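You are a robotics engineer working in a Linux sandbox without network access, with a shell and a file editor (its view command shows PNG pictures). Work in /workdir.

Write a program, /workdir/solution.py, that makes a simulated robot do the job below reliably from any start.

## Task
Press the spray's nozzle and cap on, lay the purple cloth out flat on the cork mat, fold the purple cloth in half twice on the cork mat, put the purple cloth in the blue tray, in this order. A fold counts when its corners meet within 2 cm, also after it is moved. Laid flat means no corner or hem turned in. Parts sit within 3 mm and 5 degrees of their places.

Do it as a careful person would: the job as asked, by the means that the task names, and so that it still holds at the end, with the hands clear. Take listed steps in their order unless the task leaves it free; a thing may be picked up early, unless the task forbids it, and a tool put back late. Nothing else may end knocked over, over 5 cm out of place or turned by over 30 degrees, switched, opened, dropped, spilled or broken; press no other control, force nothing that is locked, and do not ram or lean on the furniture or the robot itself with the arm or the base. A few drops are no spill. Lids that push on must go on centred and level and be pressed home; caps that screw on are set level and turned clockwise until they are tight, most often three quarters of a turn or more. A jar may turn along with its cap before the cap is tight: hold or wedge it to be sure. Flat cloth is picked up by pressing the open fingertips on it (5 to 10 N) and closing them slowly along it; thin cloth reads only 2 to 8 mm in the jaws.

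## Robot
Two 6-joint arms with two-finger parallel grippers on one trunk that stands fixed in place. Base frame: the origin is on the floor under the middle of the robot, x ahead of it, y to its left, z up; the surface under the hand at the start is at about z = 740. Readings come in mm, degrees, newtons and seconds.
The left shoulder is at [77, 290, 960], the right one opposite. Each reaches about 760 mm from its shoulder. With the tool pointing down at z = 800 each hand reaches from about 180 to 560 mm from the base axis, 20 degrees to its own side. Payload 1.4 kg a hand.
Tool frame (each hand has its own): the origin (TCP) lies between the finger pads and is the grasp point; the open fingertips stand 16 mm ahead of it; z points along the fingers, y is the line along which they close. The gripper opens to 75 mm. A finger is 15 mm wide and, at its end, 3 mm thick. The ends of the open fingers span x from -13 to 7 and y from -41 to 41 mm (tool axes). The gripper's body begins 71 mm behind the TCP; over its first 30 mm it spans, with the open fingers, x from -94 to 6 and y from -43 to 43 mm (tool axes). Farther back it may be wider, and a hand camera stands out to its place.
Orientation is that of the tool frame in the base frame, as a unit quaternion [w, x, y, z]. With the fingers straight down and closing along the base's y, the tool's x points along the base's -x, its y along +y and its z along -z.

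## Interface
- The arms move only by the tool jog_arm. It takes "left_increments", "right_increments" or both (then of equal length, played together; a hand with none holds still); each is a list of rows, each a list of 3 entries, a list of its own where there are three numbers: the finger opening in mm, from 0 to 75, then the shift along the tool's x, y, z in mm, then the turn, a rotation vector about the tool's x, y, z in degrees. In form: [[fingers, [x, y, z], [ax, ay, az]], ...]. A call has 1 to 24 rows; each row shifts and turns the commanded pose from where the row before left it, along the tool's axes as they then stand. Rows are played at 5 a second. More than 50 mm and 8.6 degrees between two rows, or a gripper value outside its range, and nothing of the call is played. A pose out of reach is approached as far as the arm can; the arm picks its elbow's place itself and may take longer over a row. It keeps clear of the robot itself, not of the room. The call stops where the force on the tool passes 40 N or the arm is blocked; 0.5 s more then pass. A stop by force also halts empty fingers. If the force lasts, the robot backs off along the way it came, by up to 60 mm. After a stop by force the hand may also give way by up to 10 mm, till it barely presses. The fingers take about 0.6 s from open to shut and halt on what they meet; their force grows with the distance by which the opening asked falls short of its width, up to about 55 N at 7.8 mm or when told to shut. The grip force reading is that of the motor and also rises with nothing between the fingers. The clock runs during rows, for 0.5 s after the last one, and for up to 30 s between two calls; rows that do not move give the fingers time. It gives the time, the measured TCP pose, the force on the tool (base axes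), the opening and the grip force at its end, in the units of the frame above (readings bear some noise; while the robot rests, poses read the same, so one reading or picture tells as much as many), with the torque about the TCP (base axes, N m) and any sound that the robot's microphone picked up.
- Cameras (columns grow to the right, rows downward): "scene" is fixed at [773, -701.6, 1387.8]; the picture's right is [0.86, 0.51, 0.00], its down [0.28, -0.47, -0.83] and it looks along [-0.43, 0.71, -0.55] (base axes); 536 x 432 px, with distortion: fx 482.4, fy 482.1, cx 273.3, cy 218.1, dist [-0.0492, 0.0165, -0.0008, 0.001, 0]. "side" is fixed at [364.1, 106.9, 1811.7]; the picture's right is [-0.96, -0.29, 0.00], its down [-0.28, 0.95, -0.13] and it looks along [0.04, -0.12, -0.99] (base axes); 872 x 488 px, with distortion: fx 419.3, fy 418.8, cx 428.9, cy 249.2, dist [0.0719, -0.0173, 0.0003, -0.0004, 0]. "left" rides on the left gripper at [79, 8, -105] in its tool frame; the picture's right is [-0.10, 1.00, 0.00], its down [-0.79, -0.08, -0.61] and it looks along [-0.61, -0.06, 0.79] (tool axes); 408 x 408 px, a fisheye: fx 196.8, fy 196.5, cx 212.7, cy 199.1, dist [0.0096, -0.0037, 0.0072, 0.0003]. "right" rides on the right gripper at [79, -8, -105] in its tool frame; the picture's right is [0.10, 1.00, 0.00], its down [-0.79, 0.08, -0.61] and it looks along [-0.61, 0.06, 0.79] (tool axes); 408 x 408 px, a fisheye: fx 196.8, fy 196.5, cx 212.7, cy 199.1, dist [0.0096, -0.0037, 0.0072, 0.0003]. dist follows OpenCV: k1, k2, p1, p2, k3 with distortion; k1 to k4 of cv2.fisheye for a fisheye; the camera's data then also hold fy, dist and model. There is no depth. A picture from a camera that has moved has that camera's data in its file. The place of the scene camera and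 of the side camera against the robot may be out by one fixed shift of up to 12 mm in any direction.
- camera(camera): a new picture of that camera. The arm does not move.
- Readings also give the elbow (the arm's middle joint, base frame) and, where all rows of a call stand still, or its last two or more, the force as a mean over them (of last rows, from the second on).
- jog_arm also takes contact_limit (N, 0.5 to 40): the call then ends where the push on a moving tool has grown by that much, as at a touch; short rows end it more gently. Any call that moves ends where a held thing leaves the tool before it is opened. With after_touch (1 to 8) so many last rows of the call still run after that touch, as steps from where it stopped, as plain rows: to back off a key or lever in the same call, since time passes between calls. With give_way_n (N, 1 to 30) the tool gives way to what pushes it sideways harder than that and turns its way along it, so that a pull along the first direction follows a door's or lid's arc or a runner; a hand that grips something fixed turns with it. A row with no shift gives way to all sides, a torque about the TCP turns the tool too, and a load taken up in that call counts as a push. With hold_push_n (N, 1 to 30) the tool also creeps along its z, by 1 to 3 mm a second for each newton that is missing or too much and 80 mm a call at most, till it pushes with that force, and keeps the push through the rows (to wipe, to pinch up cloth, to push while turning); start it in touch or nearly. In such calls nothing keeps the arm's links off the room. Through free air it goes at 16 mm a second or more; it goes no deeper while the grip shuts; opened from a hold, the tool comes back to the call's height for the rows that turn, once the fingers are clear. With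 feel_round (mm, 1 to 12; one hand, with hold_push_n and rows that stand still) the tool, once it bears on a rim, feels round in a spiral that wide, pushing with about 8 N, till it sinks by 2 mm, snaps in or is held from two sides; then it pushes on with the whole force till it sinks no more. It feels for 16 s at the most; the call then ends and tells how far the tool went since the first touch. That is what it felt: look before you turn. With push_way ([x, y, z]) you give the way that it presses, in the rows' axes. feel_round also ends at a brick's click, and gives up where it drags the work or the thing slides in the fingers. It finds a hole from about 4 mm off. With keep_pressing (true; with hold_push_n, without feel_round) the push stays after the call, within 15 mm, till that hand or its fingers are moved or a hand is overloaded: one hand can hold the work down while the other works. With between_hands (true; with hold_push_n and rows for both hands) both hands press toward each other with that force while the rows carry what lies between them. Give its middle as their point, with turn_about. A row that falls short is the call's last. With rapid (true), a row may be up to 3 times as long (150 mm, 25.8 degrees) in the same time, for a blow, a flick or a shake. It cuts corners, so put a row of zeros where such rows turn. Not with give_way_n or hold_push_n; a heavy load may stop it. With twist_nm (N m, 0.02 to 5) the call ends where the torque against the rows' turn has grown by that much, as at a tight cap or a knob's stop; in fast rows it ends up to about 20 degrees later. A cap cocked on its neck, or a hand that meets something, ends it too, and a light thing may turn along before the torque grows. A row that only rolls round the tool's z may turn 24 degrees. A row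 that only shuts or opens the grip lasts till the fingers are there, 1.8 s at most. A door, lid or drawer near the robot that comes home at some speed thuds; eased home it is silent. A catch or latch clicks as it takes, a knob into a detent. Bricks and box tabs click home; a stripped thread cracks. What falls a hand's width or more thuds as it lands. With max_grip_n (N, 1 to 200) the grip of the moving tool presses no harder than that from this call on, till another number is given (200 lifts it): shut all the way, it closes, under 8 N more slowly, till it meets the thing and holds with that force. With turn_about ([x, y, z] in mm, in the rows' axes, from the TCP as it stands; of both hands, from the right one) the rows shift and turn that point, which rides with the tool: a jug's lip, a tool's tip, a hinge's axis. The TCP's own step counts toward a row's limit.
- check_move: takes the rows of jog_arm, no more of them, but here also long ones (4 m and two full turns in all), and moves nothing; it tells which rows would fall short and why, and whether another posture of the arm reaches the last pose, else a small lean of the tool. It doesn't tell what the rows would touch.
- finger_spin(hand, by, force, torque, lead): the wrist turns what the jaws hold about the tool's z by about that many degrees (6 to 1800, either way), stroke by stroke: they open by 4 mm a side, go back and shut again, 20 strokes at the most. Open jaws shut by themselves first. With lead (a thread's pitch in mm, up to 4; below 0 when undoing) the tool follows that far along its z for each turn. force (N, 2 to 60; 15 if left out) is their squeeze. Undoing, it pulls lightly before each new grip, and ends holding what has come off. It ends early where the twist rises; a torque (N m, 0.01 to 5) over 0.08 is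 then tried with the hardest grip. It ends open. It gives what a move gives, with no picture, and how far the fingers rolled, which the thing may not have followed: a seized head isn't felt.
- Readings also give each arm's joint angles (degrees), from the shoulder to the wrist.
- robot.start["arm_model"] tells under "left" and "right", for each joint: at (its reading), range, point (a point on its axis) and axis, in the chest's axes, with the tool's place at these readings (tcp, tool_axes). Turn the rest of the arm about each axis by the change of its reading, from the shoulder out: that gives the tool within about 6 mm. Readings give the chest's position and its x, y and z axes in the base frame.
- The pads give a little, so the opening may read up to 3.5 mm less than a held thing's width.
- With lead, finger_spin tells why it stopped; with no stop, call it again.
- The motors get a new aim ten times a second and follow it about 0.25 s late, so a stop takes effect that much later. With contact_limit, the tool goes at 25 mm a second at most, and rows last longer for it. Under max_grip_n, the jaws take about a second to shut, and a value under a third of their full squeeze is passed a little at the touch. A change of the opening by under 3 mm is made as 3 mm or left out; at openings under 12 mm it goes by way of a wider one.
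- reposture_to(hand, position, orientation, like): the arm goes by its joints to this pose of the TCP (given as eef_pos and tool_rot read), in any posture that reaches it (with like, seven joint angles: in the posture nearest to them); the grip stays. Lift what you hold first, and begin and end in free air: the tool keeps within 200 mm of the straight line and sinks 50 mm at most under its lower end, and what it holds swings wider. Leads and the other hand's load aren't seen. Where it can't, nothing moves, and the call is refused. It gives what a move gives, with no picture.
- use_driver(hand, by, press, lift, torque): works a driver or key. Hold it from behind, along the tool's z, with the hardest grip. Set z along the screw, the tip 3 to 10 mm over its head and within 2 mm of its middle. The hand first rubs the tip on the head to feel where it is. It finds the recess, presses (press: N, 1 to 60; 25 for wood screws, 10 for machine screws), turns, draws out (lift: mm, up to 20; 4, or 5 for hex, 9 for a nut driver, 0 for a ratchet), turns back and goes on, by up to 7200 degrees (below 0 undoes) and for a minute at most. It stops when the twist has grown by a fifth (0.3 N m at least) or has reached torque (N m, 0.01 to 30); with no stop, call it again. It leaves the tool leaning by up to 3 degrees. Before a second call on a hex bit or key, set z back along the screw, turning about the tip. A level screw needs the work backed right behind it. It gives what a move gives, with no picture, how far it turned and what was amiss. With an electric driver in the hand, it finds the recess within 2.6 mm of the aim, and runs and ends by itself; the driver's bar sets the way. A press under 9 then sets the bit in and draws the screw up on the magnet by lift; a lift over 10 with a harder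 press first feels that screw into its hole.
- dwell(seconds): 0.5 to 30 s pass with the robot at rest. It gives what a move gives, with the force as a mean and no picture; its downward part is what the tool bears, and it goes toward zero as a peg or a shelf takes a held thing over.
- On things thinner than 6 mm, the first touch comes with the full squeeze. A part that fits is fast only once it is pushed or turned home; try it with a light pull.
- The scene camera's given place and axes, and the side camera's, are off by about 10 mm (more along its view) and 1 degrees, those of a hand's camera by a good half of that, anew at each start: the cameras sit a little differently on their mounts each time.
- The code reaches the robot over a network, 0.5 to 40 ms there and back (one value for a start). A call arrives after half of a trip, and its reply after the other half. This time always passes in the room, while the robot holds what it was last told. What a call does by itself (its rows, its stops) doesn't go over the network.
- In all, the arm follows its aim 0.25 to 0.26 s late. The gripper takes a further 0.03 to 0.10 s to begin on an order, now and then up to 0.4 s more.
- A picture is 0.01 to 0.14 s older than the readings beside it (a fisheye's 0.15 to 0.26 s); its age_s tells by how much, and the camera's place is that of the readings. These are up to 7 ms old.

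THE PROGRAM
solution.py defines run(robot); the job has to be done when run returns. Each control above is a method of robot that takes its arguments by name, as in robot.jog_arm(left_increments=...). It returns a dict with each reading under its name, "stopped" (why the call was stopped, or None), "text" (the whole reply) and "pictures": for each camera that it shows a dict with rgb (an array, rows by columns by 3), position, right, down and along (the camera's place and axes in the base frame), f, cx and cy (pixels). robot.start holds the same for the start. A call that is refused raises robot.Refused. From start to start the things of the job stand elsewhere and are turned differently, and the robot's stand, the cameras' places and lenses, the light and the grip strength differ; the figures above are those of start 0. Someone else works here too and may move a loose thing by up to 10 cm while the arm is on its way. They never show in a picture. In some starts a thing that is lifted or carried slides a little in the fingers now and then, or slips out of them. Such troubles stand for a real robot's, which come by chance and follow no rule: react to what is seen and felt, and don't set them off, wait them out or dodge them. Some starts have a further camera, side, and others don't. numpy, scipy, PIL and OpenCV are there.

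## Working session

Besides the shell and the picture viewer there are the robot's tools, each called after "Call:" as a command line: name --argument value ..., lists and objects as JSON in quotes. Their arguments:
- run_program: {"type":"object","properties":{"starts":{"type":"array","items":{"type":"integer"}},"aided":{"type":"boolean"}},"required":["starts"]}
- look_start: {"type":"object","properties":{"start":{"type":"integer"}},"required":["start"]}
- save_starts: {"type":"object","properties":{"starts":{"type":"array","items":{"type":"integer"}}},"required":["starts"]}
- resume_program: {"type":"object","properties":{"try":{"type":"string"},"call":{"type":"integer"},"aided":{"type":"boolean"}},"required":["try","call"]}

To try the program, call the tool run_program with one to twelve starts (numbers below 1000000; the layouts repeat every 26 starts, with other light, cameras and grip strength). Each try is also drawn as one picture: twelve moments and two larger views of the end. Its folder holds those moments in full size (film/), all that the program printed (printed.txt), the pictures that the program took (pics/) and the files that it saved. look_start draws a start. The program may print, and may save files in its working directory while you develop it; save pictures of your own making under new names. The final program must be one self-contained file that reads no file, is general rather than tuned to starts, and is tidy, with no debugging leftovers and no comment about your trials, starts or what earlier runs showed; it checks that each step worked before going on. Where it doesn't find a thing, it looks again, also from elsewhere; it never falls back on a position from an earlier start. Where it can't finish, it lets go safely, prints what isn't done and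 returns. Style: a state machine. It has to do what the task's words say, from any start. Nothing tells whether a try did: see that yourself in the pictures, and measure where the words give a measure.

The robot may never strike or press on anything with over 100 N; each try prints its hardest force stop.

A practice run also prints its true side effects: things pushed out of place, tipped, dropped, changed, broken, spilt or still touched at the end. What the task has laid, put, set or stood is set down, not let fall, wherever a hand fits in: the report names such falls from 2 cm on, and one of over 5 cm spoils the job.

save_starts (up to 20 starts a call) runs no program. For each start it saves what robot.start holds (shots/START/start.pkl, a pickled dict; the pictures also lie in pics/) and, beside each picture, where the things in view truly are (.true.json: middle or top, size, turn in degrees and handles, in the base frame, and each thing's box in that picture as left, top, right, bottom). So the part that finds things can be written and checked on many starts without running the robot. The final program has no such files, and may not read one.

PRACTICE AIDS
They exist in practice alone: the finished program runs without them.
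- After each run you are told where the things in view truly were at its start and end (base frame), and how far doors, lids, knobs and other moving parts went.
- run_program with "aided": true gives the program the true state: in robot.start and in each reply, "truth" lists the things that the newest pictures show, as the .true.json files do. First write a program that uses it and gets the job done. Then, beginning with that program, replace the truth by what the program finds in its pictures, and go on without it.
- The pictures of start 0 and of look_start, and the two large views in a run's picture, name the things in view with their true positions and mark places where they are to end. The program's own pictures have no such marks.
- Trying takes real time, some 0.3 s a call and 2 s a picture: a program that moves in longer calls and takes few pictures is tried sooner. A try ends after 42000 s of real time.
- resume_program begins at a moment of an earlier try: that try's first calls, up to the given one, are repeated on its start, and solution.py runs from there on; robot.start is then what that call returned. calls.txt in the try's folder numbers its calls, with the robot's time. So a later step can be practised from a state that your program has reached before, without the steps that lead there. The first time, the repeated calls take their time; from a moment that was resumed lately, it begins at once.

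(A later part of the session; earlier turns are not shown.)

```bash
cd /workdir && cat src/kin.py src/view.py src/calib.py
```

```text
import time

import cv2
import numpy as np
from scipy import ndimage
from scipy.optimize import least_squares
from scipy.spatial.transform import Rotation

# ---------------------------------------------------------------- geometry

UP = np.array([0.0, 0.0, 1.0])
TOOL_DOWN = np.diag([-1.0, 1.0, -1.0])


def vec(*values):
    return np.array(values, float)


def norm(v):
    return np.linalg.norm(v, axis=-1)


def unit(v):
    return np.asarray(v, float) / np.maximum(norm(v), 1e-9)[..., None]


def wrap(degrees):
    return (degrees + 180.0) % 360.0 - 180.0


def rot(axis, degrees):
    """Rotation matrices about the x, y or z axis (0, 1, 2)."""
    angle = np.radians(degrees)
    m = np.zeros(np.shape(angle) + (3, 3))
    i, j = (axis + 1) % 3, (axis + 2) % 3
    m[..., axis, axis] = 1.0
    m[..., i, i] = m[..., j, j] = np.cos(angle)
    m[..., j, i] = np.sin(angle)
    m[..., i, j] = -m[..., j, i]
    return m


def from_rotvec(degrees):
    return Rotation.from_rotvec(np.array(degrees, float), degrees=True).as_matrix()


def to_rotvec(matrix):
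    return Rotation.from_matrix(matrix).as_rotvec(degrees=True)


def apply(matrix, v):
    return (matrix @ np.asarray(v, float)[..., None])[..., 0]


def heading(v):
    return np.degrees(np.arctan2(v[..., 1], v[..., 0]))


def along(degrees):
    angle = np.radians(degrees)
    return np.stack([np.cos(angle), np.sin(angle), np.zeros_like(angle)], -1)


def at_height(point, z):
    return vec(point[0], point[1], z)


def tool_axes(yaw, tilt, lean=0.0):
    """The tool pointing down, tilted forward toward the heading yaw; the jaws close across it."""
    return rot(2, yaw) @ rot(0, lean) @ rot(1, -np.asarray(tilt, float)) @ TOOL_DOWN


class Kinematics:
    """Closed-form model of one arm; joints are yaw, shoulder, elbow, wrist pitch, yaw, roll."""

    SHOULDER_OUT, UPPER, FORE, FORE_UP, WRIST = 20.0, 264.0, 245.0, 60.0, 74.0
    TCP = vec(44.0, 0.0, 166.3)

    def __init__(self, model, chest):
        self.base = vec(model["point"][0][0], model["point"][0][1], chest[2])
        self.sign = -np.sign(model["axis"][0][2])
        self.limits = np.delete(np.array(model["range"], float), 2, axis=0)

    def chain(self, q):
        """Shoulder, elbow, two wrist points, TCP and the tool's axes."""
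        q = np.moveaxis(q, -1, 0)
        turn = rot(2, -self.sign * q[0])
        shoulder = self.base + turn[..., 0] * self.SHOULDER_OUT
        elbow = shoulder + (turn @ rot(1, q[1]))[..., 2] * self.UPPER
        wrist = elbow + turn @ rot(1, q[1] + q[2] - 90.0) @ vec(self.FORE, 0.0, self.FORE_UP)
        frame = turn @ rot(1, q[1] + q[2] + q[3] - 180.0)
        hand = wrist - frame[..., 2] * self.WRIST
        axes = frame @ rot(0, self.sign * (q[4] - 90.0)) @ rot(2, self.sign * q[5]) @ TOOL_DOWN
        return shoulder, elbow, wrist, hand, hand + axes @ self.TCP, axes

    def forward(self, q):
        return self.chain(q)[4:]

    def inverse(self, point, axes):
        """Joint angles for poses; where the arm is too short, it is left stretched out."""
        hand = point - axes @ self.TCP - self.base
        yaw = heading(hand)
        local = rot(2, -yaw) @ axes @ TOOL_DOWN
        side = -np.degrees(np.arcsin(np.clip(local[..., 1, 2], -1.0, 1.0)))
        pitch = np.arctan2(local[..., 0, 2], local[..., 2, 2])
        roll = np.degrees(np.arctan2(local[..., 1, 0], local[..., 1, 1]))
        r = norm(hand[..., :2]) - self.SHOULDER_OUT + self.WRIST * np.sin(pitch)
        z = hand[..., 2] + self.WRIST * np.cos(pitch)
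        fore = np.hypot(self.FORE, self.FORE_UP)
        bend = np.arccos(np.clip((r * r + z * z - self.UPPER ** 2 - fore ** 2) / (2 * self.UPPER * fore), -1, 1))
        shoulder = np.degrees(np.arctan2(r, z) - np.arctan2(fore * np.sin(bend), self.UPPER + fore * np.cos(bend)))
        elbow = np.degrees(bend + np.arctan2(self.FORE_UP, self.FORE))
        return np.stack([-self.sign * yaw, shoulder, elbow, wrap(np.degrees(pitch) + 180.0 - shoulder - elbow),
                         90.0 + self.sign * side, self.sign * roll], -1)

    def margin(self, q):
        """Degrees left to the nearest joint limit or to a straight elbow."""
        ends = np.minimum(q - self.limits[:, 0], self.limits[:, 1] - q).min(-1)
        return np.minimum(ends, (q[..., 2] - 26.0) / 2.0)

    def load(self, q):
        """Rough gravity torque (N m) on the three pitch joints and the wrist's yaw joint."""
        shoulder, elbow, wrist, hand, _, axes = self.chain(q)
        masses = [(1.4, (shoulder + elbow) / 2), (1.0, (elbow + wrist) / 2), (0.8, (wrist + hand) / 2),
                  (0.7, hand + axes[..., 2] * 60.0)]
        out = along(-self.sign * q[..., 0])
        across = np.cross(out, UP) * self.sign
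        levers = [(shoulder, out), (elbow, out), (wrist, out), (hand, across)]
        return np.stack([sum(m * ((p - pivot) * way).sum(-1) for m, p in masses[i:]) * 0.0098
                         for i, (pivot, way) in enumerate(levers)], -1)


# ---------------------------------------------------------------- cameras

class View:
    """One picture with its lens and its place in the base frame."""

    def __init__(self, picture):
        self.image = balanced(np.asarray(picture["rgb"]))
        self.origin = np.array(picture["position"], float)
        axes = np.column_stack([picture["right"], picture["down"], picture["along"]])
        self.axes = Rotation.from_matrix(axes).as_matrix()
        self.focal = vec(picture["f"], picture.get("fy", picture["f"]))
        self.centre = vec(picture["cx"], picture["cy"])
        self.dist = np.array(picture.get("dist", np.zeros(5)), float)
        self.fisheye = picture.get("model") == "fisheye"

    def pixels(self, local):
        """Pixels of points given in the camera's own axes."""
        x, y, z = np.moveaxis(np.asarray(local, float), -1, 0)
        k = self.dist
        if self.fisheye:
            r = np.maximum(np.hypot(x, y), 1e-9)
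            t = np.minimum(np.arctan2(r, z), 1.6)
            s = t * (1 + t * t * (k[0] + t * t * (k[1] + t * t * (k[2] + t * t * k[3])))) / r
            u, v = x * s, y * s
        else:
            z = np.maximum(z, 1e-3)
            x, y = np.clip(x / z, -1.8, 1.8), np.clip(y / z, -1.8, 1.8)
            r2 = np.minimum(x * x + y * y, 2.0)
            s = 1 + r2 * (k[0] + r2 * (k[1] + r2 * k[4]))
            u = x * s + 2 * k[2] * x * y + k[3] * (r2 + 2 * x * x)
            v = y * s + k[2] * (r2 + 2 * y * y) + 2 * k[3] * x * y
        return np.stack([u, v], -1) * self.focal + self.centre

    def local_rays(self, pixels):
        """Unit directions of pixels in the camera's own axes."""
        uv = (np.asarray(pixels, float) - self.centre) / self.focal
        k = self.dist
        if self.fisheye:
            r = np.maximum(np.linalg.norm(uv, axis=-1, keepdims=True), 1e-9)
            t = r
            for _ in range(8):
                t = r / (1 + t * t * (k[0] + t * t * (k[1] + t * t * (k[2] + t * t * k[3]))))
            return np.concatenate([uv / r * np.sin(t), np.cos(t)], -1)
        xy, one = uv, np.ones_like(uv[..., :1])
        for _ in range(8):
            xy = xy + uv - (self.pixels(np.concatenate([xy, one], -1)) - self.centre) / self.focal
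        rays = np.concatenate([xy, one], -1)
        return rays / np.linalg.norm(rays, axis=-1, keepdims=True)

    def project(self, points):
        return self.pixels((np.asarray(points, float) - self.origin) @ self.axes)

    def rays(self, pixels):
        return self.local_rays(pixels) @ self.axes.T

    def on_plane(self, pixels, z):
        rays = self.rays(pixels)
        return self.origin + rays * ((z - self.origin[2]) / np.minimum(rays[..., 2:], -1e-3))

    def sample(self, image, points, fill=0):
        """An image's values where a grid of base-frame points appears in it."""
        uv = self.project(points).astype(np.float32)
        return cv2.remap(image, uv[..., 0], uv[..., 1], cv2.INTER_LINEAR, borderValue=fill)


# ---------------------------------------------------------------- calibration on the cork mat

TABLE_Z, MAT_Z = 740.0, 743.0
MAT_HALF = vec(180.0, 190.0)
OPEN = 75.0
FINGER_TIP = vec(4.7, 1.7, 15.2)


def balanced(rgb):
    """The picture as floats, scaled so that the grey bench and walls read about 1 in each colour."""
    image = cv2.GaussianBlur(rgb.astype(np.float32), (0, 0), 0.6)
    pixels = image[::3, ::3].reshape(-1, 3)
    top = pixels.max(1)
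    grey = pixels[(pixels.min(1) > 0.72 * top) & (top > 0.45 * np.percentile(top, 97))]
    return image / np.maximum(np.median(grey if len(grey) > 50 else pixels, axis=0), 1.0)


def blobs(mask, smallest):
    """The connected parts of a mask, largest first."""
    count, labels, stats, _ = cv2.connectedComponentsWithStats(mask.astype(np.uint8))
    order = 1 + np.argsort(-stats[1:, 4])
    return [labels == i for i in order if stats[i, 4] >= smallest]


def outline(mask, image, reach=4.0):
    """Points on a mask's border, their outward normals and the image's profile across it."""
    contours = cv2.findContours(mask.astype(np.uint8), cv2.RETR_EXTERNAL, cv2.CHAIN_APPROX_NONE)[0]
    points = np.vstack([c[:, 0] for c in contours])
    rows, columns = np.gradient(cv2.GaussianBlur(mask.astype(np.float32), (0, 0), 1.5))
    normals = -unit(np.stack([columns, rows], -1)[points[:, 1], points[:, 0]])
    grid = (points[:, None] + normals[:, None] * np.linspace(-reach, reach, 17)[:, None]).astype(np.float32)
    return points, normals, cv2.remap(image, grid[..., 0], grid[..., 1], cv2.INTER_LINEAR)


def crossing(profile, reach=4.0):
    """Where each profile passes from its inner to its outer level, in pixels from its middle."""
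    inner, outer = profile[:, :2].mean(1, keepdims=True), profile[:, -2:].mean(1, keepdims=True)
    share = np.clip((profile - outer) / (inner - outer + 1e-9), -0.2, 1.2)
    return (share[:, 1:] + share[:, :-1]).mean(1) * reach - reach


def mat_edges(view):
    """Pixels where cork meets the bare bench."""
    red, green, blue = np.moveaxis(view.image, -1, 0)
    total = red + green + blue + 0.2
    parts = blobs((red - blue > 0.15 * total) & (green - blue > 0.04 * total) & (red - green > 0.06 * total), 300)
    if not parts:
        return np.zeros((0, 2))
    points, normals, profile = outline(np.any(parts, axis=0), view.image)
    inner, outer = profile[:, :2].mean(1), profile[:, -2:].mean(1)
    bench = (outer[:, 2] > 1.6 * inner[:, 2]) & (outer[:, 1] > 1.05 * inner[:, 1]) & (outer.min(1) > 0.75 * outer.max(1))
    edges = points + normals * crossing(profile[..., 2])[:, None]
    return edges[bench][::2]


class Mat:
    """The cork mat. Its first estimate fixes the frame that both arms and all cameras are fitted to."""

    def __init__(self, centre, yaw):
        self.centre = at_height(centre, MAT_Z)
        self.axes = rot(2, yaw)

    @classmethod
    def find(cls, views):
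        points = [view.on_plane(mat_edges(view), MAT_Z)[:, :2] for view in views]
        points = np.vstack(points)
        points = points[(points[:, 0] > 100.0) & (norm(points) < 1200.0)]
        if len(points) < 100:
            return None
        middle = np.percentile(points, [3, 97], axis=0).mean(0)

        def misfit(x):
            return (np.abs((points - x[:2]) @ rot(2, x[2])[:2, :2]) - MAT_HALF).max(1)

        fits = [least_squares(misfit, [*middle, yaw], loss="cauchy", f_scale=15.0) for yaw in (-30.0, 0.0, 30.0)]
        best = min(fits, key=lambda fit: fit.cost)
        if np.median(np.abs(best.fun)) > 25.0:
            return None
        return cls(best.x[:2], (best.x[2] + 45.0) % 90.0 - 45.0)

    def edge_misfit(self, rays, origin, axes):
        """The angle by which each ray misses the mat's nearest edge."""
        origin, rays = (origin - self.centre) @ self.axes, rays @ axes.T @ self.axes
        hits = (origin + rays * (-origin[2] / np.minimum(rays[:, 2:], -0.01)))[:, :2]
        across = (np.abs(hits) - MAT_HALF).argmax(1)
        side = np.sign(hits[np.arange(len(hits)), across])
        out = side * MAT_HALF[across] - origin[across]
        down = np.where(out * side < 0, TABLE_Z - MAT_Z, 0.0) - origin[2]
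        miss = rays[np.arange(len(rays)), across] * down - rays[:, 2] * out
        return miss / np.hypot(out, down), np.abs(hits).min(1) < MAT_HALF[0] - 15.0

    def locate(self, view, spread):
        """Move a view to where the mat's edges say it is, within spread (degrees, mm) of its place.

        Returns the information matrix of the edges alone, or None if they don't fit."""
        rays = view.local_rays(mat_edges(view))
        if len(rays) < 40:
            return None
        prior = np.repeat(spread, 3)

        def misfit(x, rays):
            return self.edge_misfit(rays, view.origin + x[3:], from_rotvec(x[:3]) @ view.axes)[0] * view.focal[0]

        x = np.zeros(6)
        for scale in (8.0, 2.5, 0.8, 0.3):
            for _ in range(6):
                miss = misfit(x, rays)
                slope = np.column_stack([(misfit(x + d, rays) - miss) / 1e-3 for d in np.eye(6) * 1e-3])
                straight = self.edge_misfit(rays, view.origin + x[3:], from_rotvec(x[:3]) @ view.axes)[1]
                weight = straight * (np.abs(slope).max(1) < 50.0) / (scale ** 2 + miss ** 2) / 4.0
                information = slope.T @ (slope * weight[:, None])
                x -= np.linalg.solve(information + np.diag(prior ** -2.0), slope.T @ (weight * miss) + x / prior ** 2)
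        if np.mean(np.abs(misfit(x, rays)) < 0.8) < 0.6 or np.abs(x / prior).max() > 6.0:
            return None
        view.origin, view.axes = view.origin + x[3:], from_rotvec(x[:3]) @ view.axes
        return information


def finger_tips(view, expected):
    """Pixels of the two dark fingertips near where they are expected, or None."""
    found = []
    for u, v in np.round(expected).astype(int):
        patch = cv2.resize(view.image[v - 30:v + 40, u - 30:u + 30, 0], None, fx=4, fy=4, interpolation=cv2.INTER_CUBIC)
        parts = [part for part in blobs(patch < 0.7 * np.median(patch[:40]), 2000) if part[-1].any()]
        if not parts or parts[0][:12].any():
            return None
        top = parts[0].any(1).argmax()
        middle = int(np.flatnonzero(parts[0][top]).mean())
        if not 30 < middle < 210 or top > 230:
            return None
        window = patch[top - 12:top + 24, middle - 24:middle + 24]
        behind = window[:4]
        if behind.min() < 0.8 * behind.max():
            return None
        dark = window < (behind.mean() + np.percentile(window[16:], 10)) / 2
        first = dark.any(1).argmax()
        column = np.nonzero(dark[first:first + 6])[1].mean()
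        found.append([u - 30 + (middle - 24 + column + 0.5) / 4 - 0.5, v - 30 + (top - 12 + first) / 4 - 0.5])
    return np.array(found)


class TrueArm:
    """Maps joint readings to the hand's true pose, fitted to what the hand's camera sees.

    Unknowns: joint zeros, give under load, the base's turn and place, the camera's turn and place."""

    USUAL = vec(0, 0, 0, 0, 0, 0, .04, .05, .5, .7, 0, -.7, 0, 0, 0, 0, 0, 0, 0, 0, 0, 0)
    SPREAD = vec(2, 1.5, 1.5, 3, 2, 3, .04, .06, .3, .4, .7, .7, 3, 20, 20, 8, .5, .5, .5, 6, 6, 7)
    PLAY = np.repeat([0.15, 0.8], 3)

    def __init__(self, kinematics, mount):
        self.kin, self.mount = kinematics, mount
        self.x = self.USUAL.copy()
        self.poses, self.tips = [], []

    def _give(self, q, x):
        return x[..., :6] + np.pad(x[..., 6:10] * self.kin.load(q), [(0, 0)] * (q.ndim - 1) + [(1, 1)])

    def tool(self, q, x=None):
        x = self.x if x is None else x
        point, axes = self.kin.forward(q + self._give(q, x))
        turn = from_rotvec(x[10:13])
        return (point - self.kin.base) @ turn.T + self.kin.base + x[13:16], turn @ axes

    def joints(self, point, axes):
        """The readings at which the tool truly has this pose."""
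        turn = from_rotvec(self.x[10:13])
        true = self.kin.inverse((point - self.kin.base - self.x[13:16]) @ turn + self.kin.base, turn.T @ axes)
        return true - self._give(true - self.x[:6], self.x)

    def camera_mount(self, x=None):
        x = self.x if x is None else x
        return self.mount[0] + x[19:22], from_rotvec(x[16:19]) @ self.mount[1]

    def camera(self, q, x=None):
        point, axes = self.tool(q, x)
        origin, turn = self.camera_mount(x)
        return point + axes @ origin, axes @ turn

    def tip_points(self, width, x=None):
        """The fingertips in the camera's axes."""
        origin, turn = self.camera_mount(x)
        tips = FINGER_TIP * [[1, -1, 1], [1, 1, 1]] + np.multiply.outer(width, [[0, -0.5, 0], [0, 0.5, 0]])
        return (tips - origin) @ turn

    def learn(self, view, q, width, mat):
        """Place a hand camera's view, and refit the model with what it shows."""
        view.origin, view.axes = self.camera(q)
        tips = finger_tips(view, view.pixels(self.tip_points(width))) if width > OPEN - 0.5 else None
        if tips is not None:
            self.tips.append(view.local_rays(tips))
        information = mat.locate(view, (3.0, 15.0) if len(self.poses) < 6 else (0.6, 3.0))
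        if information is not None:
            blurred = np.linalg.inv(np.linalg.inv(information + 1e-6 * np.eye(6)) + np.diag(self.PLAY ** 2))
            self.poses.append((q, view.origin, view.axes, np.linalg.cholesky(blurred).T))
            self.fit()
            view.origin, view.axes = self.camera(q)
            mat.locate(view, self.PLAY[[0, 3]] * 1.3)
        return information is not None

    def fit(self):
        q, origins, axes, weights = (np.array(column) for column in zip(*self.poses[-60:]))

        def misfit(scaled):
            x = self.USUAL + scaled * self.SPREAD
            origin, turn = self.camera(q, x)
            error = np.hstack([to_rotvec(turn @ axes.transpose(0, 2, 1)), origin - origins])
            parts = [apply(weights, error).ravel(), scaled]
            if self.tips:
                parts.append((unit(self.tip_points(OPEN, x)) - np.median(self.tips, axis=0)).ravel() / 0.001)
            return np.concatenate(parts)

        start = (self.x - self.USUAL) / self.SPREAD
        self.x = self.USUAL + least_squares(misfit, start, loss="soft_l1", f_scale=2.0, max_nfev=8).x * self.SPREAD
```

```bash
cd /workdir && cat src/arm.py src/plan.py src/clothsee.py
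```

```text
# ---------------------------------------------------------------- arms

class Failed(Exception):
    """A step did not work; the message says what was seen or felt."""


def path(start, end, step=30.0, turn=7.0):
    """Evenly spaced poses on the straight way from one pose to another, without the first."""
    spin = to_rotvec(start[1].T @ end[1])
    count = int(np.ceil(max(1.0, norm(end[0] - start[0]) / step, norm(spin) / turn)))
    return [(start[0] + (end[0] - start[0]) * k / count, start[1] @ from_rotvec(spin * k / count))
            for k in range(1, count + 1)]


class Arm:
    """One arm. Its point and axes are the true pose of the tool, as far as the model knows it."""

    def __init__(self, rig, side, start):
        self.rig, self.side = rig, side
        self.kin = Kinematics(start["arm_model"][side], start["chest position"])
        self.read(start)
        camera = View(start["pictures"][side])
        point, axes = self.aim = self.kin.forward(self.q)
        self.model = TrueArm(self.kin, (axes.T @ (camera.origin - point), axes.T @ camera.axes))
        self.grip = min(self.width, OPEN)

    def read(self, reply):
        angles = np.delete(np.array(reply[self.side + "_joint angles"], float), 2)
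        self.q = self.kin.inverse(np.array(reply[self.side + "_eef_pos"], float), self.kin.forward(angles)[1])
        if np.abs(self.q - angles).max() > 1.0:
            self.q = angles
        self.width = reply[self.side + "_grip_width"]
        self.force = np.array(reply.get(self.side + "_mean force") or reply[self.side + "_ft_force"], float)

    @property
    def pose(self):
        return self.model.tool(self.q)

    @property
    def point(self):
        return self.pose[0]

    @property
    def axes(self):
        return self.pose[1]

    @property
    def aimed(self):
        """The true pose that the motors are told to hold."""
        return self.model.tool(self.kin.inverse(*self.aim))

    def resync(self, lost):
        """Keep the notion of the commanded pose near the measured one: stops and limits change it."""
        point, axes = self.kin.forward(self.q)
        miss, turn = point - self.aim[0], to_rotvec(self.aim[1].T @ axes)
        share = 1.0 if lost or norm(miss) > 20.0 or norm(turn) > 6.0 else 0.15
        self.aim = self.aim[0] + share * miss, self.aim[1] @ from_rotvec(share * turn)

    def margin(self, point, axes):
        return self.kin.margin(self.model.joints(point, axes))

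    def rows(self, poses, grips):
        """Rows that take the commanded pose through true poses, and the commanded pose after each."""
        rows, aims = [], [self.aim]
        for pose, grip in zip(poses, grips):
            point, axes = aims[-1]
            goal = aims[-1] if pose is None else self.kin.forward(self.model.joints(*pose))
            shift, turn = axes.T @ (goal[0] - point), to_rotvec(axes.T @ goal[1])
            shift, turn = shift / max(1.0, norm(shift) / 49.0), turn / max(1.0, norm(turn) / 8.5)
            rows.append([float(np.clip(grip, 0.0, OPEN)), shift.tolist(), turn.tolist()])
            aims.append((point + axes @ shift, axes @ from_rotvec(turn)))
        return rows, aims[1:]

    def play(self, poses, grips=None, **options):
        return self.rig.play({self: poses}, None if grips is None else {self: grips}, **options)

    def move(self, point, axes=None, step=30.0, grip=None, **options):
        start = self.aimed
        poses = path(start, (np.asarray(point, float), start[1] if axes is None else axes), step)
        return self.play(poses, None if grip is None else [grip] * len(poses), **options)

    def shift(self, by, **options):
        return self.move(self.aimed[0] + by, **options)

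    def settle(self, point, axes, within=1.0, tries=3):
        """Work off what the soft joints have left of a move."""
        for _ in range(tries):
            miss, turn = point - self.point, axes @ self.axes.T
            if norm(miss) < within and norm(to_rotvec(turn)) < 1.2 * within:
                return
            aimed = self.aimed
            self.play([(aimed[0] + 0.85 * miss, from_rotvec(0.7 * to_rotvec(turn)) @ aimed[1]), None])

    def fingers(self, opening, rows=1, **options):
        openings = np.linspace(min(self.width, OPEN), opening, rows + 1)[1:]
        return self.play([None] * rows, openings, **options)

    def look(self):
        self.play([None])
        view = View(self.rig.picture(self.side))
        self.model.learn(view, self.q, self.width, self.rig.mat)
        return view


class Rig:
    """The robot: both arms and the fixed cameras."""

    def __init__(self, robot):
        self.robot = robot
        self.left, self.right = self.arms = [Arm(self, side, robot.start) for side in ("left", "right")]
        self.fixed = {name: None for name in ("scene", "side") if name in robot.start["pictures"]}
        self.mat = None
        self.posts = []

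    def picture(self, name):
        return self.robot.camera(camera=name)["pictures"][name]

    def look(self, name):
        """A fixed camera's view, placed by the mat the first time that it shows the mat well."""
        view = View(self.picture(name))
        if self.fixed[name] is not None:
            view.origin, view.axes = self.fixed[name]
        elif self.mat.locate(view, (1.0, 15.0)) is not None:
            self.fixed[name] = view.origin, view.axes
        return view

    def play(self, poses, grips=None, **options):
        """Play poses (None: stay) and openings for one arm or both. Returns why it stopped, if it did."""
        grips = grips or {}
        count = max(len(p) for p in poses.values())
        plans = {}
        for arm, way in poses.items():
            openings = list(grips.get(arm, [arm.grip]))
            plans[arm] = arm.rows(list(way) + [None] * (count - len(way)), openings + openings[-1:] * count)
        for first in range(0, count, 24):
            rows = {arm.side + "_increments": plan[0][first:first + 24] for arm, plan in plans.items()}
            self.reply = self.robot.jog_arm(**rows, **options)
            for arm in self.arms:
                arm.read(self.reply)
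            for arm, (played, aims) in plans.items():
                last = min(first + 24, count) - 1
                arm.grip, arm.aim = played[last][0], aims[last]
                arm.resync(bool(self.reply["stopped"]) or "hold_push_n" in options)
            if self.reply["stopped"]:
                return self.reply["stopped"]
        return None



# ---------------------------------------------------------------- choosing postures

PAD = vec(2.0, 0.0, 16.0)
HAND_BALLS = np.array([[-14, 20, -25, 14], [-40, 22, -55, 20], [-76, 34, -90, 22], [-20, 34, -90, 22],
                       [-26, 72, -118, 18], [-66, 58, -118, 18]], float)
HAND_BALLS = np.vstack([HAND_BALLS, HAND_BALLS * [1, -1, 1, 1],
                        [[-44, 0, -150, 48], [-52, 0, -200, 64], [40, 0, -135, 14], [80, 0, -104, 22]]])
BALL_RADII = np.concatenate([HAND_BALLS[:, 3], [40.0, 36.0, 36.0, 36.0, 50.0, 62.0]])
CHEST_X, CHEST_TOP, WALL_Y = 150.0, 960.0, 480.0
YAWS, TILTS = (grid.ravel() for grid in np.meshgrid(np.arange(-180.0, 180.0, 7.5), np.arange(-20.0, 76.0, 5.0)))
POSTURES = tool_axes(YAWS, TILTS)


def angle_between(a, b):
    return np.degrees(np.arccos(np.clip(((a * b).sum((-1, -2)) - 1.0) / 2.0, -1.0, 1.0)))


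def lowest_tip(axes):
    """How far the fingertips reach below the TCP."""
    return -axes[..., 2, 2] * 16.0 + np.maximum(-axes[..., 2, 0] * 7.0, axes[..., 2, 0] * 13.0)


def tip_pose(tip, axes):
    """The pose that puts the fingertips' middle over a point and their lowest corner at its height."""
    point = tip - axes @ PAD
    point[..., 2] = tip[2] + lowest_tip(axes)
    return point, axes


def tip_of(pose):
    return at_height(pose[0] + pose[1] @ PAD, pose[0][2] - lowest_tip(pose[1]))


def balls(arm, point, axes):
    """Centres of balls that cover the hand and the forearm."""
    _, elbow, wrist, hand = arm.kin.chain(arm.kin.inverse(point, axes))[:4]
    links = [elbow + (wrist - elbow) * share for share in (0.0, 0.25, 0.5, 0.75, 1.0)] + [(wrist + hand) / 2]
    return np.concatenate([point[..., None, :] + HAND_BALLS[:, :3] @ np.swapaxes(axes, -1, -2), np.stack(links, -2)], -2)


def gap(first, second):
    """The least distance between two sets of balls."""
    return (norm(first[..., :, None, :] - second[..., None, :, :]) - BALL_RADII[:, None] - BALL_RADII).min((-1, -2))


def headroom(centres, rig):
    """The least distance of balls from the bench, the wall, the chest and upright posts (place, radius, top)."""
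    x, y, z = np.moveaxis(centres, -1, 0)
    chest = np.hypot(np.maximum(x - CHEST_X, 0.0), np.maximum(z - CHEST_TOP, 0.0))
    room = np.minimum(np.minimum(z - MAT_Z, rig.mat.centre[1] + WALL_Y - y), chest)
    for place, radius, top in rig.posts:
        beside = np.maximum(norm(centres[..., :2] - place[:2]) - radius, 0.0)
        room = np.minimum(room, np.hypot(beside, np.maximum(z - top, 0.0)))
    return (room - BALL_RADII).min(-1)


def rated(arm, tip, cost, lifts=(0.0,), spare=3.0):
    """Adds to each posture's cost what it lacks of reach and room at a fingertip point."""
    for lift in lifts:
        point, axes = tip_pose(tip + UP * lift, POSTURES)
        margin = arm.margin(point, axes)
        room = headroom(balls(arm, point, axes), arm.rig)
        cost = cost + 1000.0 * (margin < spare) + 4.0 * np.maximum(8.0 - margin, 0.0)
        cost = cost + 1000.0 * (room < 2.0) + 2.0 * np.maximum(12.0 - room, 0.0)
    return cost


def best_postures(tips, costs):
    """The cheapest posture for each arm that keeps the arms apart, and the cost of them all."""
    arms = list(tips)
    order = [np.argsort(costs[arm])[:90] for arm in arms]
    if len(arms) == 1:
        return {arms[0]: POSTURES[order[0][0]]}, costs[arms[0]].min()
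    first, second = (balls(arm, *tip_pose(tips[arm], POSTURES[best])) for arm, best in zip(arms, order))
    apart = gap(first[:, None], second[None])
    total = costs[arms[0]][order[0]][:, None] + costs[arms[1]][order[1]]
    total = total + 1000.0 * (apart < 12.0) + 2.0 * np.maximum(40.0 - apart, 0.0)
    picks = np.unravel_index(total.argmin(), total.shape)
    return {arm: POSTURES[best[pick]] for arm, best, pick in zip(arms, order, picks)}, total.min()


def home(arm):
    """A pose at the arm's own side, clear of the work."""
    return vec(300.0, 250.0 * arm.kin.sign, 1030.0), tool_axes(-10.0 * arm.kin.sign, 5.0)


def joint_ways(ends, step=35.0):
    """Poses for each arm between two sets of joint angles, in equal numbers of rows."""
    for count in range(1, 200):
        ways = {arm: arm.model.tool(a + (b - a) * np.linspace(0, 1, count + 1)[:, None]) for arm, (a, b) in ends.items()}
        if all(norm(np.diff(points, axis=0)).max() < step and angle_between(axes[1:], axes[:-1]).max() < 7.5
               for points, axes in ways.values()):
            break
    return ways


def glide(rig, goals, grips=None):
    """Move hands through free air by their joints, by the shortest route that keeps them clear."""
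    now = {arm: arm.kin.inverse(*arm.aim) for arm in rig.arms}
    end = {arm: arm.model.joints(*goals[arm]) if arm in goals else now[arm] for arm in rig.arms}
    rest = {arm: arm.model.joints(*home(arm)) for arm in rig.arms}
    stops = {arm: [(now[arm], now[arm]), (end[arm], end[arm]), (now[arm], end[arm])]
             + [(rest[arm], rest[arm]), (rest[arm], end[arm]), (now[arm], rest[arm])] * (arm in goals) for arm in rig.arms}
    routes = [[now, end]] + [[now, *({rig.left: a, rig.right: b} for a, b in zip(left, right)), end]
                             for left in stops[rig.left] for right in stops[rig.right]]
    best = None
    for route in sorted(routes, key=lambda r: sum(max(np.abs(a[arm] - b[arm]).max() for arm in a) for a, b in zip(r, r[1:]))):
        legs = [joint_ways({arm: (a[arm], b[arm]) for arm in a}) for a, b in zip(route, route[1:])
                if any(a[arm] is not b[arm] for arm in a)]
        if not legs:
            return None
        ways = {arm: [np.concatenate([leg[arm][k][1:] for leg in legs]) for k in (0, 1)] for arm in rig.arms}
        covers = [balls(arm, *ways[arm]) for arm in rig.arms]
        room = np.min([gap(*covers) - 10.0] + [headroom(cover, rig) for arm, cover in zip(rig.arms, covers) if arm in goals], 0)
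        lack = min(15.0, room[0], room[-1]) - 1.0 - room.min()
        if best is None or lack < best[0]:
            best = lack, ways
        if lack <= 0.0:
            break
    if best[0] > 15.0:
        raise Failed("there is no clear way for the arms")
    return rig.play({arm: list(zip(*best[1][arm])) for arm in goals}, grips)


def carry(rig, ways, wishes, step=22.0, **options):
    """Lead fingertips along ways together, each hand as near as it can be to the axes wished for."""
    last = {arm: arm.aimed for arm in ways}
    poses = {arm: [] for arm in ways}
    for k in range(len(next(iter(ways.values())))):
        tips = {arm: way[k] for arm, way in ways.items()}
        costs = {arm: rated(arm, tips[arm], angle_between(POSTURES, wishes[arm][k])
                            + angle_between(POSTURES, last[arm][1]) ** 2 / 40.0) for arm in ways}
        postures, cost = best_postures(tips, costs)
        if cost > 1000.0:
            raise Failed("the hands cannot follow the way that the cloth has to go")
        goals = {arm: tip_pose(tips[arm], postures[arm]) for arm in ways}
        count = max(len(path(last[arm], goals[arm], step)) for arm in ways)
        for arm in ways:
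            start, spin = tip_of(last[arm]), to_rotvec(last[arm][1].T @ postures[arm])
            poses[arm] += [tip_pose(start + (tips[arm] - start) * share, last[arm][1] @ from_rotvec(spin * share))
                           for share in np.arange(1, count + 1) / count]
        last = goals
    return rig.play(poses, **options)


# ---------------------------------------------------------------- seeing the cloth

def purple(image):
    """How purple each pixel is, from 0 to 1."""
    red, green, blue = np.moveaxis(image, -1, 0)
    return np.clip((np.minimum(red, blue) - green) / (red + green + blue + 0.08) / 0.07, 0.0, 1.0)


class TopMap:
    """A plan of the bench at 1 mm a cell; rows run along x and columns along y."""

    def __init__(self, low, high):
        self.low = np.asarray(low, float)[:2]
        x, y = np.meshgrid(np.arange(low[0], high[0]), np.arange(low[1], high[1]), indexing="ij")
        self.xy = np.stack([x, y], -1)

    def of(self, view, image, z):
        return view.sample(image, np.dstack([self.xy, np.full(self.xy.shape[:2], z)]))


def cloth_map(views, plan, z=MAT_Z + 2.0):
    """Cells that some view shows purple and none shows as bare bench, mat or tray."""
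    cloth, bare = [], []
    for view in views:
        score = purple(view.image)
        red, green, blue = np.moveaxis(view.image, -1, 0)
        open_ground = (view.image.max(-1) > 0.55) | (red > 1.5 * blue + 0.05)
        cloth.append(plan.of(view, score, z))
        bare.append(plan.of(view, (1.0 - score) * open_ground.astype(np.float32), z))
    return (np.max(cloth, axis=0) > 0.5) & (np.max(bare, axis=0) < 0.5)


class Outline:
    """The cloth's outline on the bench, as points 1 mm apart, with its convex corners."""

    def __init__(self, mask, plan):
        contour = max(cv2.findContours(mask.astype(np.uint8), cv2.RETR_EXTERNAL, cv2.CHAIN_APPROX_NONE)[0], key=len)
        points = ndimage.gaussian_filter1d(contour[:, 0, ::-1] + plan.low, 1.5, axis=0, mode="wrap")
        points = np.vstack([points, points[:1]])
        length = np.concatenate([[0.0], np.cumsum(norm(np.diff(points, axis=0)))])
        steps = np.arange(0.0, length[-1], 1.0)
        self.points = np.column_stack([np.interp(steps, length, column) for column in points.T] + [0 * steps + MAT_Z])
        self.area = cv2.contourArea(contour)
        self.centre = at_height(plan.xy[mask].mean(0), MAT_Z)
        if self.turning(20).sum() < 0:
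            self.points = self.points[::-1]
        turning = self.turning(22)
        peaks = (turning == ndimage.maximum_filter1d(turning, 41, mode="wrap")) & (turning > 28.0)
        self.corners = [Corner(self, index) for index in np.flatnonzero(peaks)]

    def turning(self, reach):
        ahead = np.roll(self.points, -reach, 0) - self.points
        return wrap(heading(ahead) - heading(np.roll(ahead, reach, 0)))

    def stretch(self, first, last):
        return self.points[np.arange(first, last) % len(self.points)]


class Corner:
    """A convex corner of the outline: its point, its inner angle and the direction into the cloth."""

    def __init__(self, outline, index):
        self.index = index
        self.point = outline.points[index]
        back, ahead = outline.stretch(index - 40, index - 8)[::-1], outline.stretch(index + 8, index + 40)
        self.sides = [unit(side[16:].mean(0) - side[:16].mean(0)) for side in (back, ahead)]
        self.angle = np.degrees(np.arccos(np.clip(self.sides[0] @ self.sides[1], -1.0, 1.0)))
        self.inward = unit(unit(back.mean(0) - self.point) + unit(ahead.mean(0) - self.point))
```

```bash
cd /workdir && cat src/dev.py src/exp_base.py; cat tools/build.sh tools/logs.py tools/tops.py tools/last.py
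```

```text
import pickle,os,io,builtins,traceback
np.set_printoptions(precision=1,suppress=True,linewidth=160)
_log=open('dev.txt','w')
NCALL=[0]
def log(*a):
    print(f'[{NCALL[0]}]',*[np.round(x,2) if isinstance(x,float) else x for x in a],file=_log,flush=True)
class Wrap:
    def __init__(s,robot): s.r=robot;s.start=robot.start;s.Refused=robot.Refused;s.truth={};s.note(robot.start);s.pics=[];s.rig=None
    def note(s,r):
        for t in r.get('truth') or []:
            if 'centre' in t or t['name'] not in s.truth: s.truth[t['name']]=t
    def __getattr__(s,n):
        def f(**k):
            r=getattr(s.r,n)(**k);NCALL[0]+=1;s.note(r)
            if r.get('stopped'): log('STOP',n,r['stopped'])
            for l in r.get('text','').split('\n'):
                if l and not l.startswith(('t:','left_','right_','chest','left joints','right joints','stopped in row','stops so far','hardest press')) and n!='camera': log('TEXT',l[:300])
            return r
        return f
SHOTS=[]
_View=View
class View(_View):
    def __init__(s,p):
        super().__init__(p); s.pic=p; s.n=NCALL[0]; s.tag=''
        w=W[0]
        if w is not None:
            s.truth=dict(w.truth)
            if w.rig is not None and w.rig.mat is not None: s.arms={a.side:(a.pose,a.width,a.q,a.model.camera_mount()) for a in w.rig.arms}
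        SHOTS.append(s)
W=[None]
def dump():
    rig=W[0].rig
    pickle.dump(dict(mat=(rig.mat.centre,rig.mat.axes) if rig and rig.mat else None,shots=[{k:v for k,v in s.__dict__.items() if k in('pic','n','tag','truth','arms','origin','axes','mount')} for s in SHOTS]),open('shots.pkl','wb'))
def T(name):
    return [t for n,t in W[0].truth.items() if name in n][0]
def world(p):
    m=W[0].rig.mat
    return m.centre+(np.array(p,float)-MATTRUE[0])@m.axes.T
MATTRUE=[None]
class _P(pickle.Pickler):
    def persistent_id(s,o): return 'robot' if o is W[0] else None
    def reducer_override(s,o):
        if isinstance(o,type) and globals().get(o.__name__) is o and o.__name__ in MINE: return _cls,(o.__name__,)
        return NotImplemented
def _cls(n): return globals()[n]
def _enc(o,seen):
    if o is W[0]: return ('@robot',)
    if type(o).__name__ in MINE:
        if id(o) in seen: return ('@ref',id(o))
        seen.add(id(o)); return ('@obj',type(o).__name__,id(o),_enc({k:v for k,v in o.__dict__.items() if k not in('reply','pic','truth') and not callable(v)},seen))
    if isinstance(o,dict): return ('@dict',[(_enc(k,seen),_enc(v,seen)) for k,v in o.items()])
    if isinstance(o,list): return [_enc(v,seen) for v in o]
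    if isinstance(o,tuple): return ('@tup',[_enc(v,seen) for v in o])
    return o
def _dec(o,seen):
    if isinstance(o,list): return [_dec(v,seen) for v in o]
    if isinstance(o,tuple):
        if o[0]=='@robot': return W[0]
        if o[0]=='@ref': return seen[o[1]]
        if o[0]=='@tup': return tuple(_dec(v,seen) for v in o[1])
        if o[0]=='@dict': return {_dec(k,seen):_dec(v,seen) for k,v in o[1]}
        x=seen[o[2]]=object.__new__(globals()[o[1]]);x.__dict__.update(_dec(o[3],seen));return x
    return o
class _Mine:
    def __contains__(s,n): return isinstance(globals().get(n),type) and getattr(globals()[n],'__module__','')==Rig.__module__ and n!='Wrap'
MINE=_Mine()
def checkpoint(name,extra=None):
    rig=W[0].rig
    rig.left.play([None])
    pickle.dump((_enc((rig,extra),set()),NCALL[0],MATTRUE[0],W[0].truth),open(f'ck_{rig.reply["t"]:.1f}.pkl','wb'))
    log('CHECKPOINT',name,'t',rig.reply['t'],'call',NCALL[0])
def begin(robot):
    W[0]=w=Wrap(robot)
    if robot.start['t']>0:
        import glob
        fs=sorted(glob.glob(f'/workdir/runs/*/ck_{robot.start["t"]:.1f}.pkl'))
        for f in fs[::-1]:
            st,NCALL[0],MATTRUE[0],tr=pickle.load(open(f,'rb'))
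            rig,extra=_dec(st,{})
            if norm(rig.right.kin.forward(rig.right.q)[0]-robot.start['right_eef_pos'])<1.5: break
        else: raise SystemExit('no checkpoint '+str(fs))
        w.truth={**tr,**w.truth};w.rig=rig;[a.resync(False) for a in rig.arms];rig.reply=robot.start
        return rig,extra
    if 'cork mat' in w.truth: MATTRUE[0]=np.array(w.truth['cork mat']['top'])
    return None,None
def run(robot):
    rig,extra=begin(robot)
    try: experiment(W[0],rig,extra)
    except Exception:
        log(traceback.format_exc()); print(traceback.format_exc()[-600:])
    finally: dump()
def calibrate(w):
    rig=w.rig=Rig(w)
    rig.mat=Mat.find([View(w.start['pictures'][n]) for n in rig.fixed])
    c=rig.mat.centre
    glide(rig,{a:home(a) for a in rig.arms})
    table=[(250,-80,250,-20,0,0),(150,-20,200,-60,15,0),(130,40,150,20,25,10),(110,-60,130,-90,-15,10),(120,-60,230,40,-10,-15),(200,60,220,-30,35,0),(170,-110,160,-30,10,-20)]
    for arm in rig.arms:
        s=arm.kin.sign
        for y,x,z,yaw,tilt,lean in table:
            p=vec(np.clip(c[0],420,470)+x,c[1]+s*y,c[2]+(max(z,185) if s<0 and y>125 else z));R=tool_axes(s*yaw,tilt,s*lean)
            m=arm.margin(p,R)
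            if m<2: log('skip',arm.side,p,m); continue
            glide(rig,{arm:(p,R)}); v=arm.look()
        log(arm.side,len(arm.model.poses),len(arm.model.tips))
        glide(rig,{arm:home(arm)})
    for n in rig.fixed: rig.look(n)
    rig.posts=[(world(T('bottle')['centre']),22,875)]
    return rig
def tc(): return np.array([world(c) for c in T('cloth')['own_corners']])
def cl():
    t=T('cloth'); log('   cloth',t['lies_open'],'top',t['top_z'],tc().round().astype(int).tolist())
def snap(rig,*cams):
    for c in cams: rig.look(c) if c in rig.fixed else getattr(rig,c).look()
    cl()
def draw(view,plan,o=None,marks=(),tag=''):
    im=np.clip(plan.of(view,view.image,745)[::-1,::-1,::-1]*190,0,255).astype(np.uint8).copy()
    px=lambda p: tuple(np.int32(np.array(im.shape[:2])-1-(np.asarray(p)[:2]-plan.low))[::-1].tolist())
    if o is not None:
        for p in o.points[::3]: cv2.circle(im,px(p),0,(0,255,255),-1)
        for k in o.corners: cv2.putText(im,str(int(k.angle)),px(k.point-k.inward*14),0,.4,(255,255,255),1)
    for i,p in enumerate(tc()):
        cv2.circle(im,px(p),3,(0,0,255),-1);cv2.putText(im,f'{i}:{int(p[2]-743)}',px(p+[-14,0,0]),0,.45,(0,0,255),1)
    for p in marks: cv2.circle(im,px(p),6,(0,255,0),1)
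    cv2.putText(im,f"{tag} open {T('cloth')['lies_open']} area {o.area/88200 if o else 0:.2f}",(5,im.shape[0]-8),0,.55,(0,255,255),2)
    cv2.imwrite(f'top_{NCALL[0]:04d}.png',im)
def survey(rig,wide=False):
    c=rig.mat.centre
    goals={a:(vec(min(c[0]-90,410),c[1]+a.kin.sign*150+(150 if wide else 0),1010),tool_axes(-a.kin.sign*25+(25 if wide else 0),22)) for a in rig.arms}
    glide(rig,goals,grips={a:[75] for a in rig.arms})
    views=[a.look() for a in rig.arms]
    plan=TopMap(c-[230,250,0],c+[230,520 if wide else 250,0])
    m=blobs(cv2.morphologyEx(cloth_map(views,plan).astype(np.uint8),cv2.MORPH_CLOSE,cv2.getStructuringElement(2,(13,13))),500)[0]
    o=Outline(m,plan); cl()
    return o,plan,views

def jaw_cost(jaw,weight):
    return np.abs(wrap(2*(YAWS+90-heading(jaw))))/2*weight
def plan_pinch(spots,weight=0.3):
    costs={a:rated(a,p,jaw_cost(jaw,weight)+np.abs(TILTS-10)*0.9+0.15*np.abs(wrap(YAWS-heading(p-a.kin.base))),(0,70)) for a,(p,jaw) in spots.items()}
    return best_postures({a:s[0] for a,s in spots.items()},costs)
def yt(A): return int(heading(-A[:,0])),int(round(np.degrees(np.arcsin(-A[2,0]))))
def pinch(arm,tip,axes,opening=30,push=6,rows=6):
    aim=tip-at_height(axes[:,2],0)*7
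    arm.move(*tip_pose(aim+UP*12,axes),step=15,grip=opening)
    arm.settle(*tip_pose(aim+UP*12,axes),within=1.5,tries=1)
    arm.shift(vec(0,0,-24),step=3,contact_limit=4)
    t0=tip_of(arm.pose)
    arm.play([None]*(rows+3),[opening]*3+list(np.linspace(opening,0,rows+1)[1:]),hold_push_n=push,push_way=(arm.axes.T@-UP).tolist())
    log('pinch',arm.side,yt(axes),'off',t0-tip,tip_of(arm.pose)-tip,'w',arm.width)
def hover(rig,tips,postures,up=70):
    glide(rig,{a:tip_pose(tips[a]+UP*(up+40),postures[a]) for a in tips})
    rig.play({a:path(a.aimed,tip_pose(tips[a]+UP*up,postures[a])) for a in tips})
def release(rig,arms,opening=30,up=60,touch=True):
    for a in arms:
        if touch: a.shift(vec(0,0,-(tip_of(a.aimed)[2]-MAT_Z)-6),step=3,contact_limit=3)
    rig.play({a:[None]*4 for a in arms},{a:np.linspace(0,opening,5)[1:] for a in arms})
    rig.play({a:path(a.aimed,(a.aimed[0]+vec(0,0,up),a.aimed[1]),12) for a in arms})
def line(points,step=60):
    out=[]
        n=int(np.ceil(norm(b-a).max()/step)); out+=[a+(b-a)*k/n for k in range(1,n+1)]
    return out
def place(rig):
    c=rig.mat.centre
    return vec(np.clip(450,c[0]-22,c[0]+22),np.clip(0,c[1]-25,c[1]+25),MAT_Z)
def both(rig,stages,step=22):
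    """stages: (middle, turn from the y axis, span)"""
    L,R=rig.arms
    pl,pr=tip_of(L.aimed),tip_of(R.aimed); a0=wrap(heading(pl-pr)-90)
    way=line([np.r_[p,a*2,s] for p,a,s in [((pl+pr)/2,a0,norm((pl-pr)[:2]))]+stages])
    ways={a:[w[:3]+a.kin.sign*w[4]/2*along(90+w[3]/2) for w in way] for a in rig.arms}
    wishes={a:[rot(2,w[3]/2-a.turn0)@a.axes0 for w in way] for a in rig.arms}
    carry(rig,ways,wishes,step)
def held(rig):
    L,R=rig.arms
    pl,pr=tip_of(L.pose),tip_of(R.pose); a0=wrap(heading(pl-pr)-90)
    for a in rig.arms: a.turn0,a.axes0=a0,a.axes
    return (pl+pr)/2,a0,norm((pl-pr)[:2])
def spread(rig,body,span=None,hang=285):
    L,R=rig.arms; mid,a0,d=held(rig); span=span or d
    s=-np.sign((body-mid)@along(a0)); c=place(rig)
    xe=c[0]+s*130; xs=np.clip(xe-s*390,235,720); D=abs(xe-xs)-305
    P=lambda x,z: vec(x,c[1],MAT_Z+z)
    both(rig,[(at_height(mid,MAT_Z+110),a0,d),(P(np.clip(mid[0],350,550),hang+20),0,span),(P(xs,hang+25),0,span)],30)
    rig.play({L:[None]*5}); log('hang'); cl()
    both(rig,[(P(xs+s*70,hang-45),0,span),(P(xs+s*(70+max(D,0)),hang-45),0,span),(P(xe-s*25,25),0,span),(P(xe,12),0,span)])
    log('spread',d,span,a0,s,'w',L.width,R.width)
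def first(rig):
    L,R=rig.arms; c=rig.mat.centre
    o,plan,views=survey(rig,True)
    k=min(o.corners,key=lambda k:k.point[1])
    tip=k.point+unit(o.centre-k.point)*22
    glide(rig,{R:home(R)})
    P,cost=plan_pinch({L:(tip,np.cross(UP,k.inward))}); hover(rig,{L:tip},P,90)
    pinch(L,tip,P[L],50)
    x=min(c[0],450)
    way=line([tip,tip+UP*120,vec(x,c[1]+290,MAT_Z+330),vec(x,c[1]-50,MAT_Z+40),vec(x,c[1]-130,MAT_Z+16)])
    carry(rig,{L:way},{L:[tool_axes(-45,15)]*len(way)})
    log('first w',L.width)
    release(rig,[L])
def take(rig,pair,opening=34,weight=0.3,push=6):
    L,R=rig.arms; best=None
    for a,b in (pair,pair[::-1]):
        spots={L:a,R:b}
        P,cost=plan_pinch(spots,weight); cost+=0.5*abs(wrap(heading(a[0]-b[0])-90))
        if best is None or cost<best[0]: best=cost,P,{arm:s[0] for arm,s in spots.items()}
    cost,P,tips=best; log('take cost',cost)
    hover(rig,tips,P)
    for a in rig.arms: a.look()
    for a in rig.arms: pinch(a,tips[a],P[a],opening,push)
    return min(L.width,R.width)>0.5
def rect(o):
    (cx,cy),(w,h),ang=cv2.minAreaRect(o.points[:,:2].astype(np.float32))
    if abs(wrap(2*ang))>90: ang,w,h=ang-90,h,w
    return vec(cx,cy,MAT_Z),wrap(2*ang)/2,w,h
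def fold1(rig,o):
    L,R=rig.arms; c,ang,w,h=rect(o); log('rect',c,ang,w,h)
    take(rig,[(c+s*along(ang+90)*(h/2-16),along(ang)) for s in (1,-1)],50,3.0)
    mid,a0,d=held(rig); c=place(rig); P=lambda x,z: vec(x,c[1],MAT_Z+z); xe=c[0]-90
    both(rig,[(mid+UP*140,a0,d),(P(xe+210,150),0,d)],15); rig.play({L:[None]*5}); log('hang');cl()
    both(rig,[(P(xe+160,105),0,d),(P(xe+110,100),0,d),(P(xe+20,20),0,d),(P(xe,10),0,d)],15)
    release(rig,[L,R],24)
def fold2(rig,o):
    L,R=rig.arms; c,ang,w,h=rect(o); log('rect',c,ang,w,h)
    glide(rig,{R:home(R)})
    P,cost=plan_pinch({L:(c,along(ang+90))},3.0); hover(rig,{L:c},P); L.look(); pinch(L,c,P[L],66,9,10)
    A=L.axes; go=lambda *w: carry(rig,{L:line([tip_of(L.aimed),*w])},{L:[A]*20},15)
    u=along(ang+90)
    go(c+UP*140,c+UP*150-u*110); L.play([None]*5); log('hang');cl(); rig.look('scene')
    go(c+UP*105-u*60,c+UP*100-u*10,c+UP*22+u*80,c+UP*12+u*100)
    release(rig,[L],24)
def shot(arm,tag=''):
    v=View(arm.rig.picture(arm.side)); v.origin,v.axes=arm.model.camera(arm.q); v.tag=tag; return v
def square(o):
    """corners: near left, near right, far left, far right"""
    return [min(o.corners,key=lambda k:-(k.point@vec(sx,sy,0))).point for sx,sy in ((-1,1),(-1,-1),(1,1),(1,-1))]
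def pairs():
    C=tc(); log('   dist',[int(norm(C[i]-C[j])) for i,j in ((0,1),(1,2),(2,3),(3,0),(0,2),(1,3))])
def foldc(rig,o,a=20,b=22,opening=44,h=25,tilt=55):
    L,R=rig.arms; nl,nr,fl,fr=square(o); u=unit(fl+fr-nl-nr); v=np.cross(UP,u)
    take(rig,[(fl-u*a-v*b,v),(fr-u*a+v*b,v)],opening,3.0)
    ways={};wishes={}
    for arm,n in ((L,nl-v*b),(R,nr+v*b)):
        p=tip_of(arm.aimed); e=n+u*a+UP*h
        ways[arm]=line([p,p+(e-p)*.08+UP*30,p+(e-p)*.3+UP*80,p+(e-p)*.7+UP*70,e],40)
        y,t=yt(arm.axes); wishes[arm]=[tool_axes(y,x) for x in np.linspace(t,tilt,len(ways[arm]))]
    carry(rig,ways,wishes,15); log([yt(x.axes) for x in rig.arms]); cl()
    for x in rig.arms: shot(x,'placed')
    rig.look('scene')
    rig.play({x:[None]*4 for x in rig.arms},{x:np.linspace(0,40,5)[1:] for x in rig.arms}); cl()
    for x in rig.arms: shot(x,'open')
    rig.play({x:path(x.aimed,(x.aimed[0]+vec(-25,0,40),x.aimed[1]),12) for x in rig.arms}); cl()
    for x in rig.arms: shot(x,'away')
#!/bin/bash
# usage: build.sh exp_file   (dev build)
cd /workdir; cat src/kin.py src/view.py src/calib.py src/arm.py $(for f in $EXTRA; do echo src/$f.py; done) src/dev.py src/exp_base.py $1 > solution.py; python3 -m py_compile solution.py
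# usage: logs.py RUN [regex to keep]
from common import *
import re
for run in sorted(glob.glob('runs/'+sys.argv[1]+'*'),key=lambda r:int(r.split('start')[1])):
    print('==',run)
    for l in open(run+'/dev.txt'):
        if 'changed by as much as was asked' in l: continue
        if len(sys.argv)>2 and not re.search(sys.argv[2],l): continue
        print(l.rstrip().replace("; the commanded pose now lies on the row's line, as far along as the tool got",'').replace('jog_arm stopped in ','')[:220])
# usage: tops.py RUN cols width [glob] : one row of top views for each start of the run
from common import *
import numpy as np
cols=int(sys.argv[2]); fs=[];lab=[]
for run in sorted(glob.glob('runs/'+sys.argv[1]+'*'),key=lambda r:int(r.split('start')[1])):
    f=sorted(glob.glob(run+'/'+(sys.argv[4] if len(sys.argv)>4 else 'top_*.png')))
    if os.environ.get('SEL'): f=eval('f'+os.environ['SEL'])
    l=[run.split('start')[1]+' '+x[-8:-4] for x in f]
    while len(f)%cols and not os.environ.get('PACK'): f.append(np.zeros((10,10,3),np.uint8));l.append('')
    fs+=f;lab+=l
mont(fs,'view/t.png',cols,int(sys.argv[3]),lab)
# usage: last.py run cols width [sel]  : prints dev.txt and makes a montage of the pictures
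from common import *
import numpy as np
run=sorted(glob.glob('runs/'+sys.argv[1]+'*'))[-1]
t=open(run+'/dev.txt').read()
for a,b in (("; the commanded pose now lies on the row's line, as far along as the tool got",''),("the force on the tool changed by as much as was asked","touch"),("jog_arm stopped in ","")): t=t.replace(a,b)
if not os.environ.get('Q'): print(t)
if len(sys.argv)>2:
    S=pickle.load(open(run+'/shots.pkl','rb'))['shots']
    if len(sys.argv)>4: S=eval(sys.argv[4])
    mont([np.ascontiguousarray(s['pic']['rgb'][...,::-1]) for s in S],'view/a.png',int(sys.argv[2]),int(sys.argv[3]),[f"{s['n']} {s['tag']}" for s in S])
```

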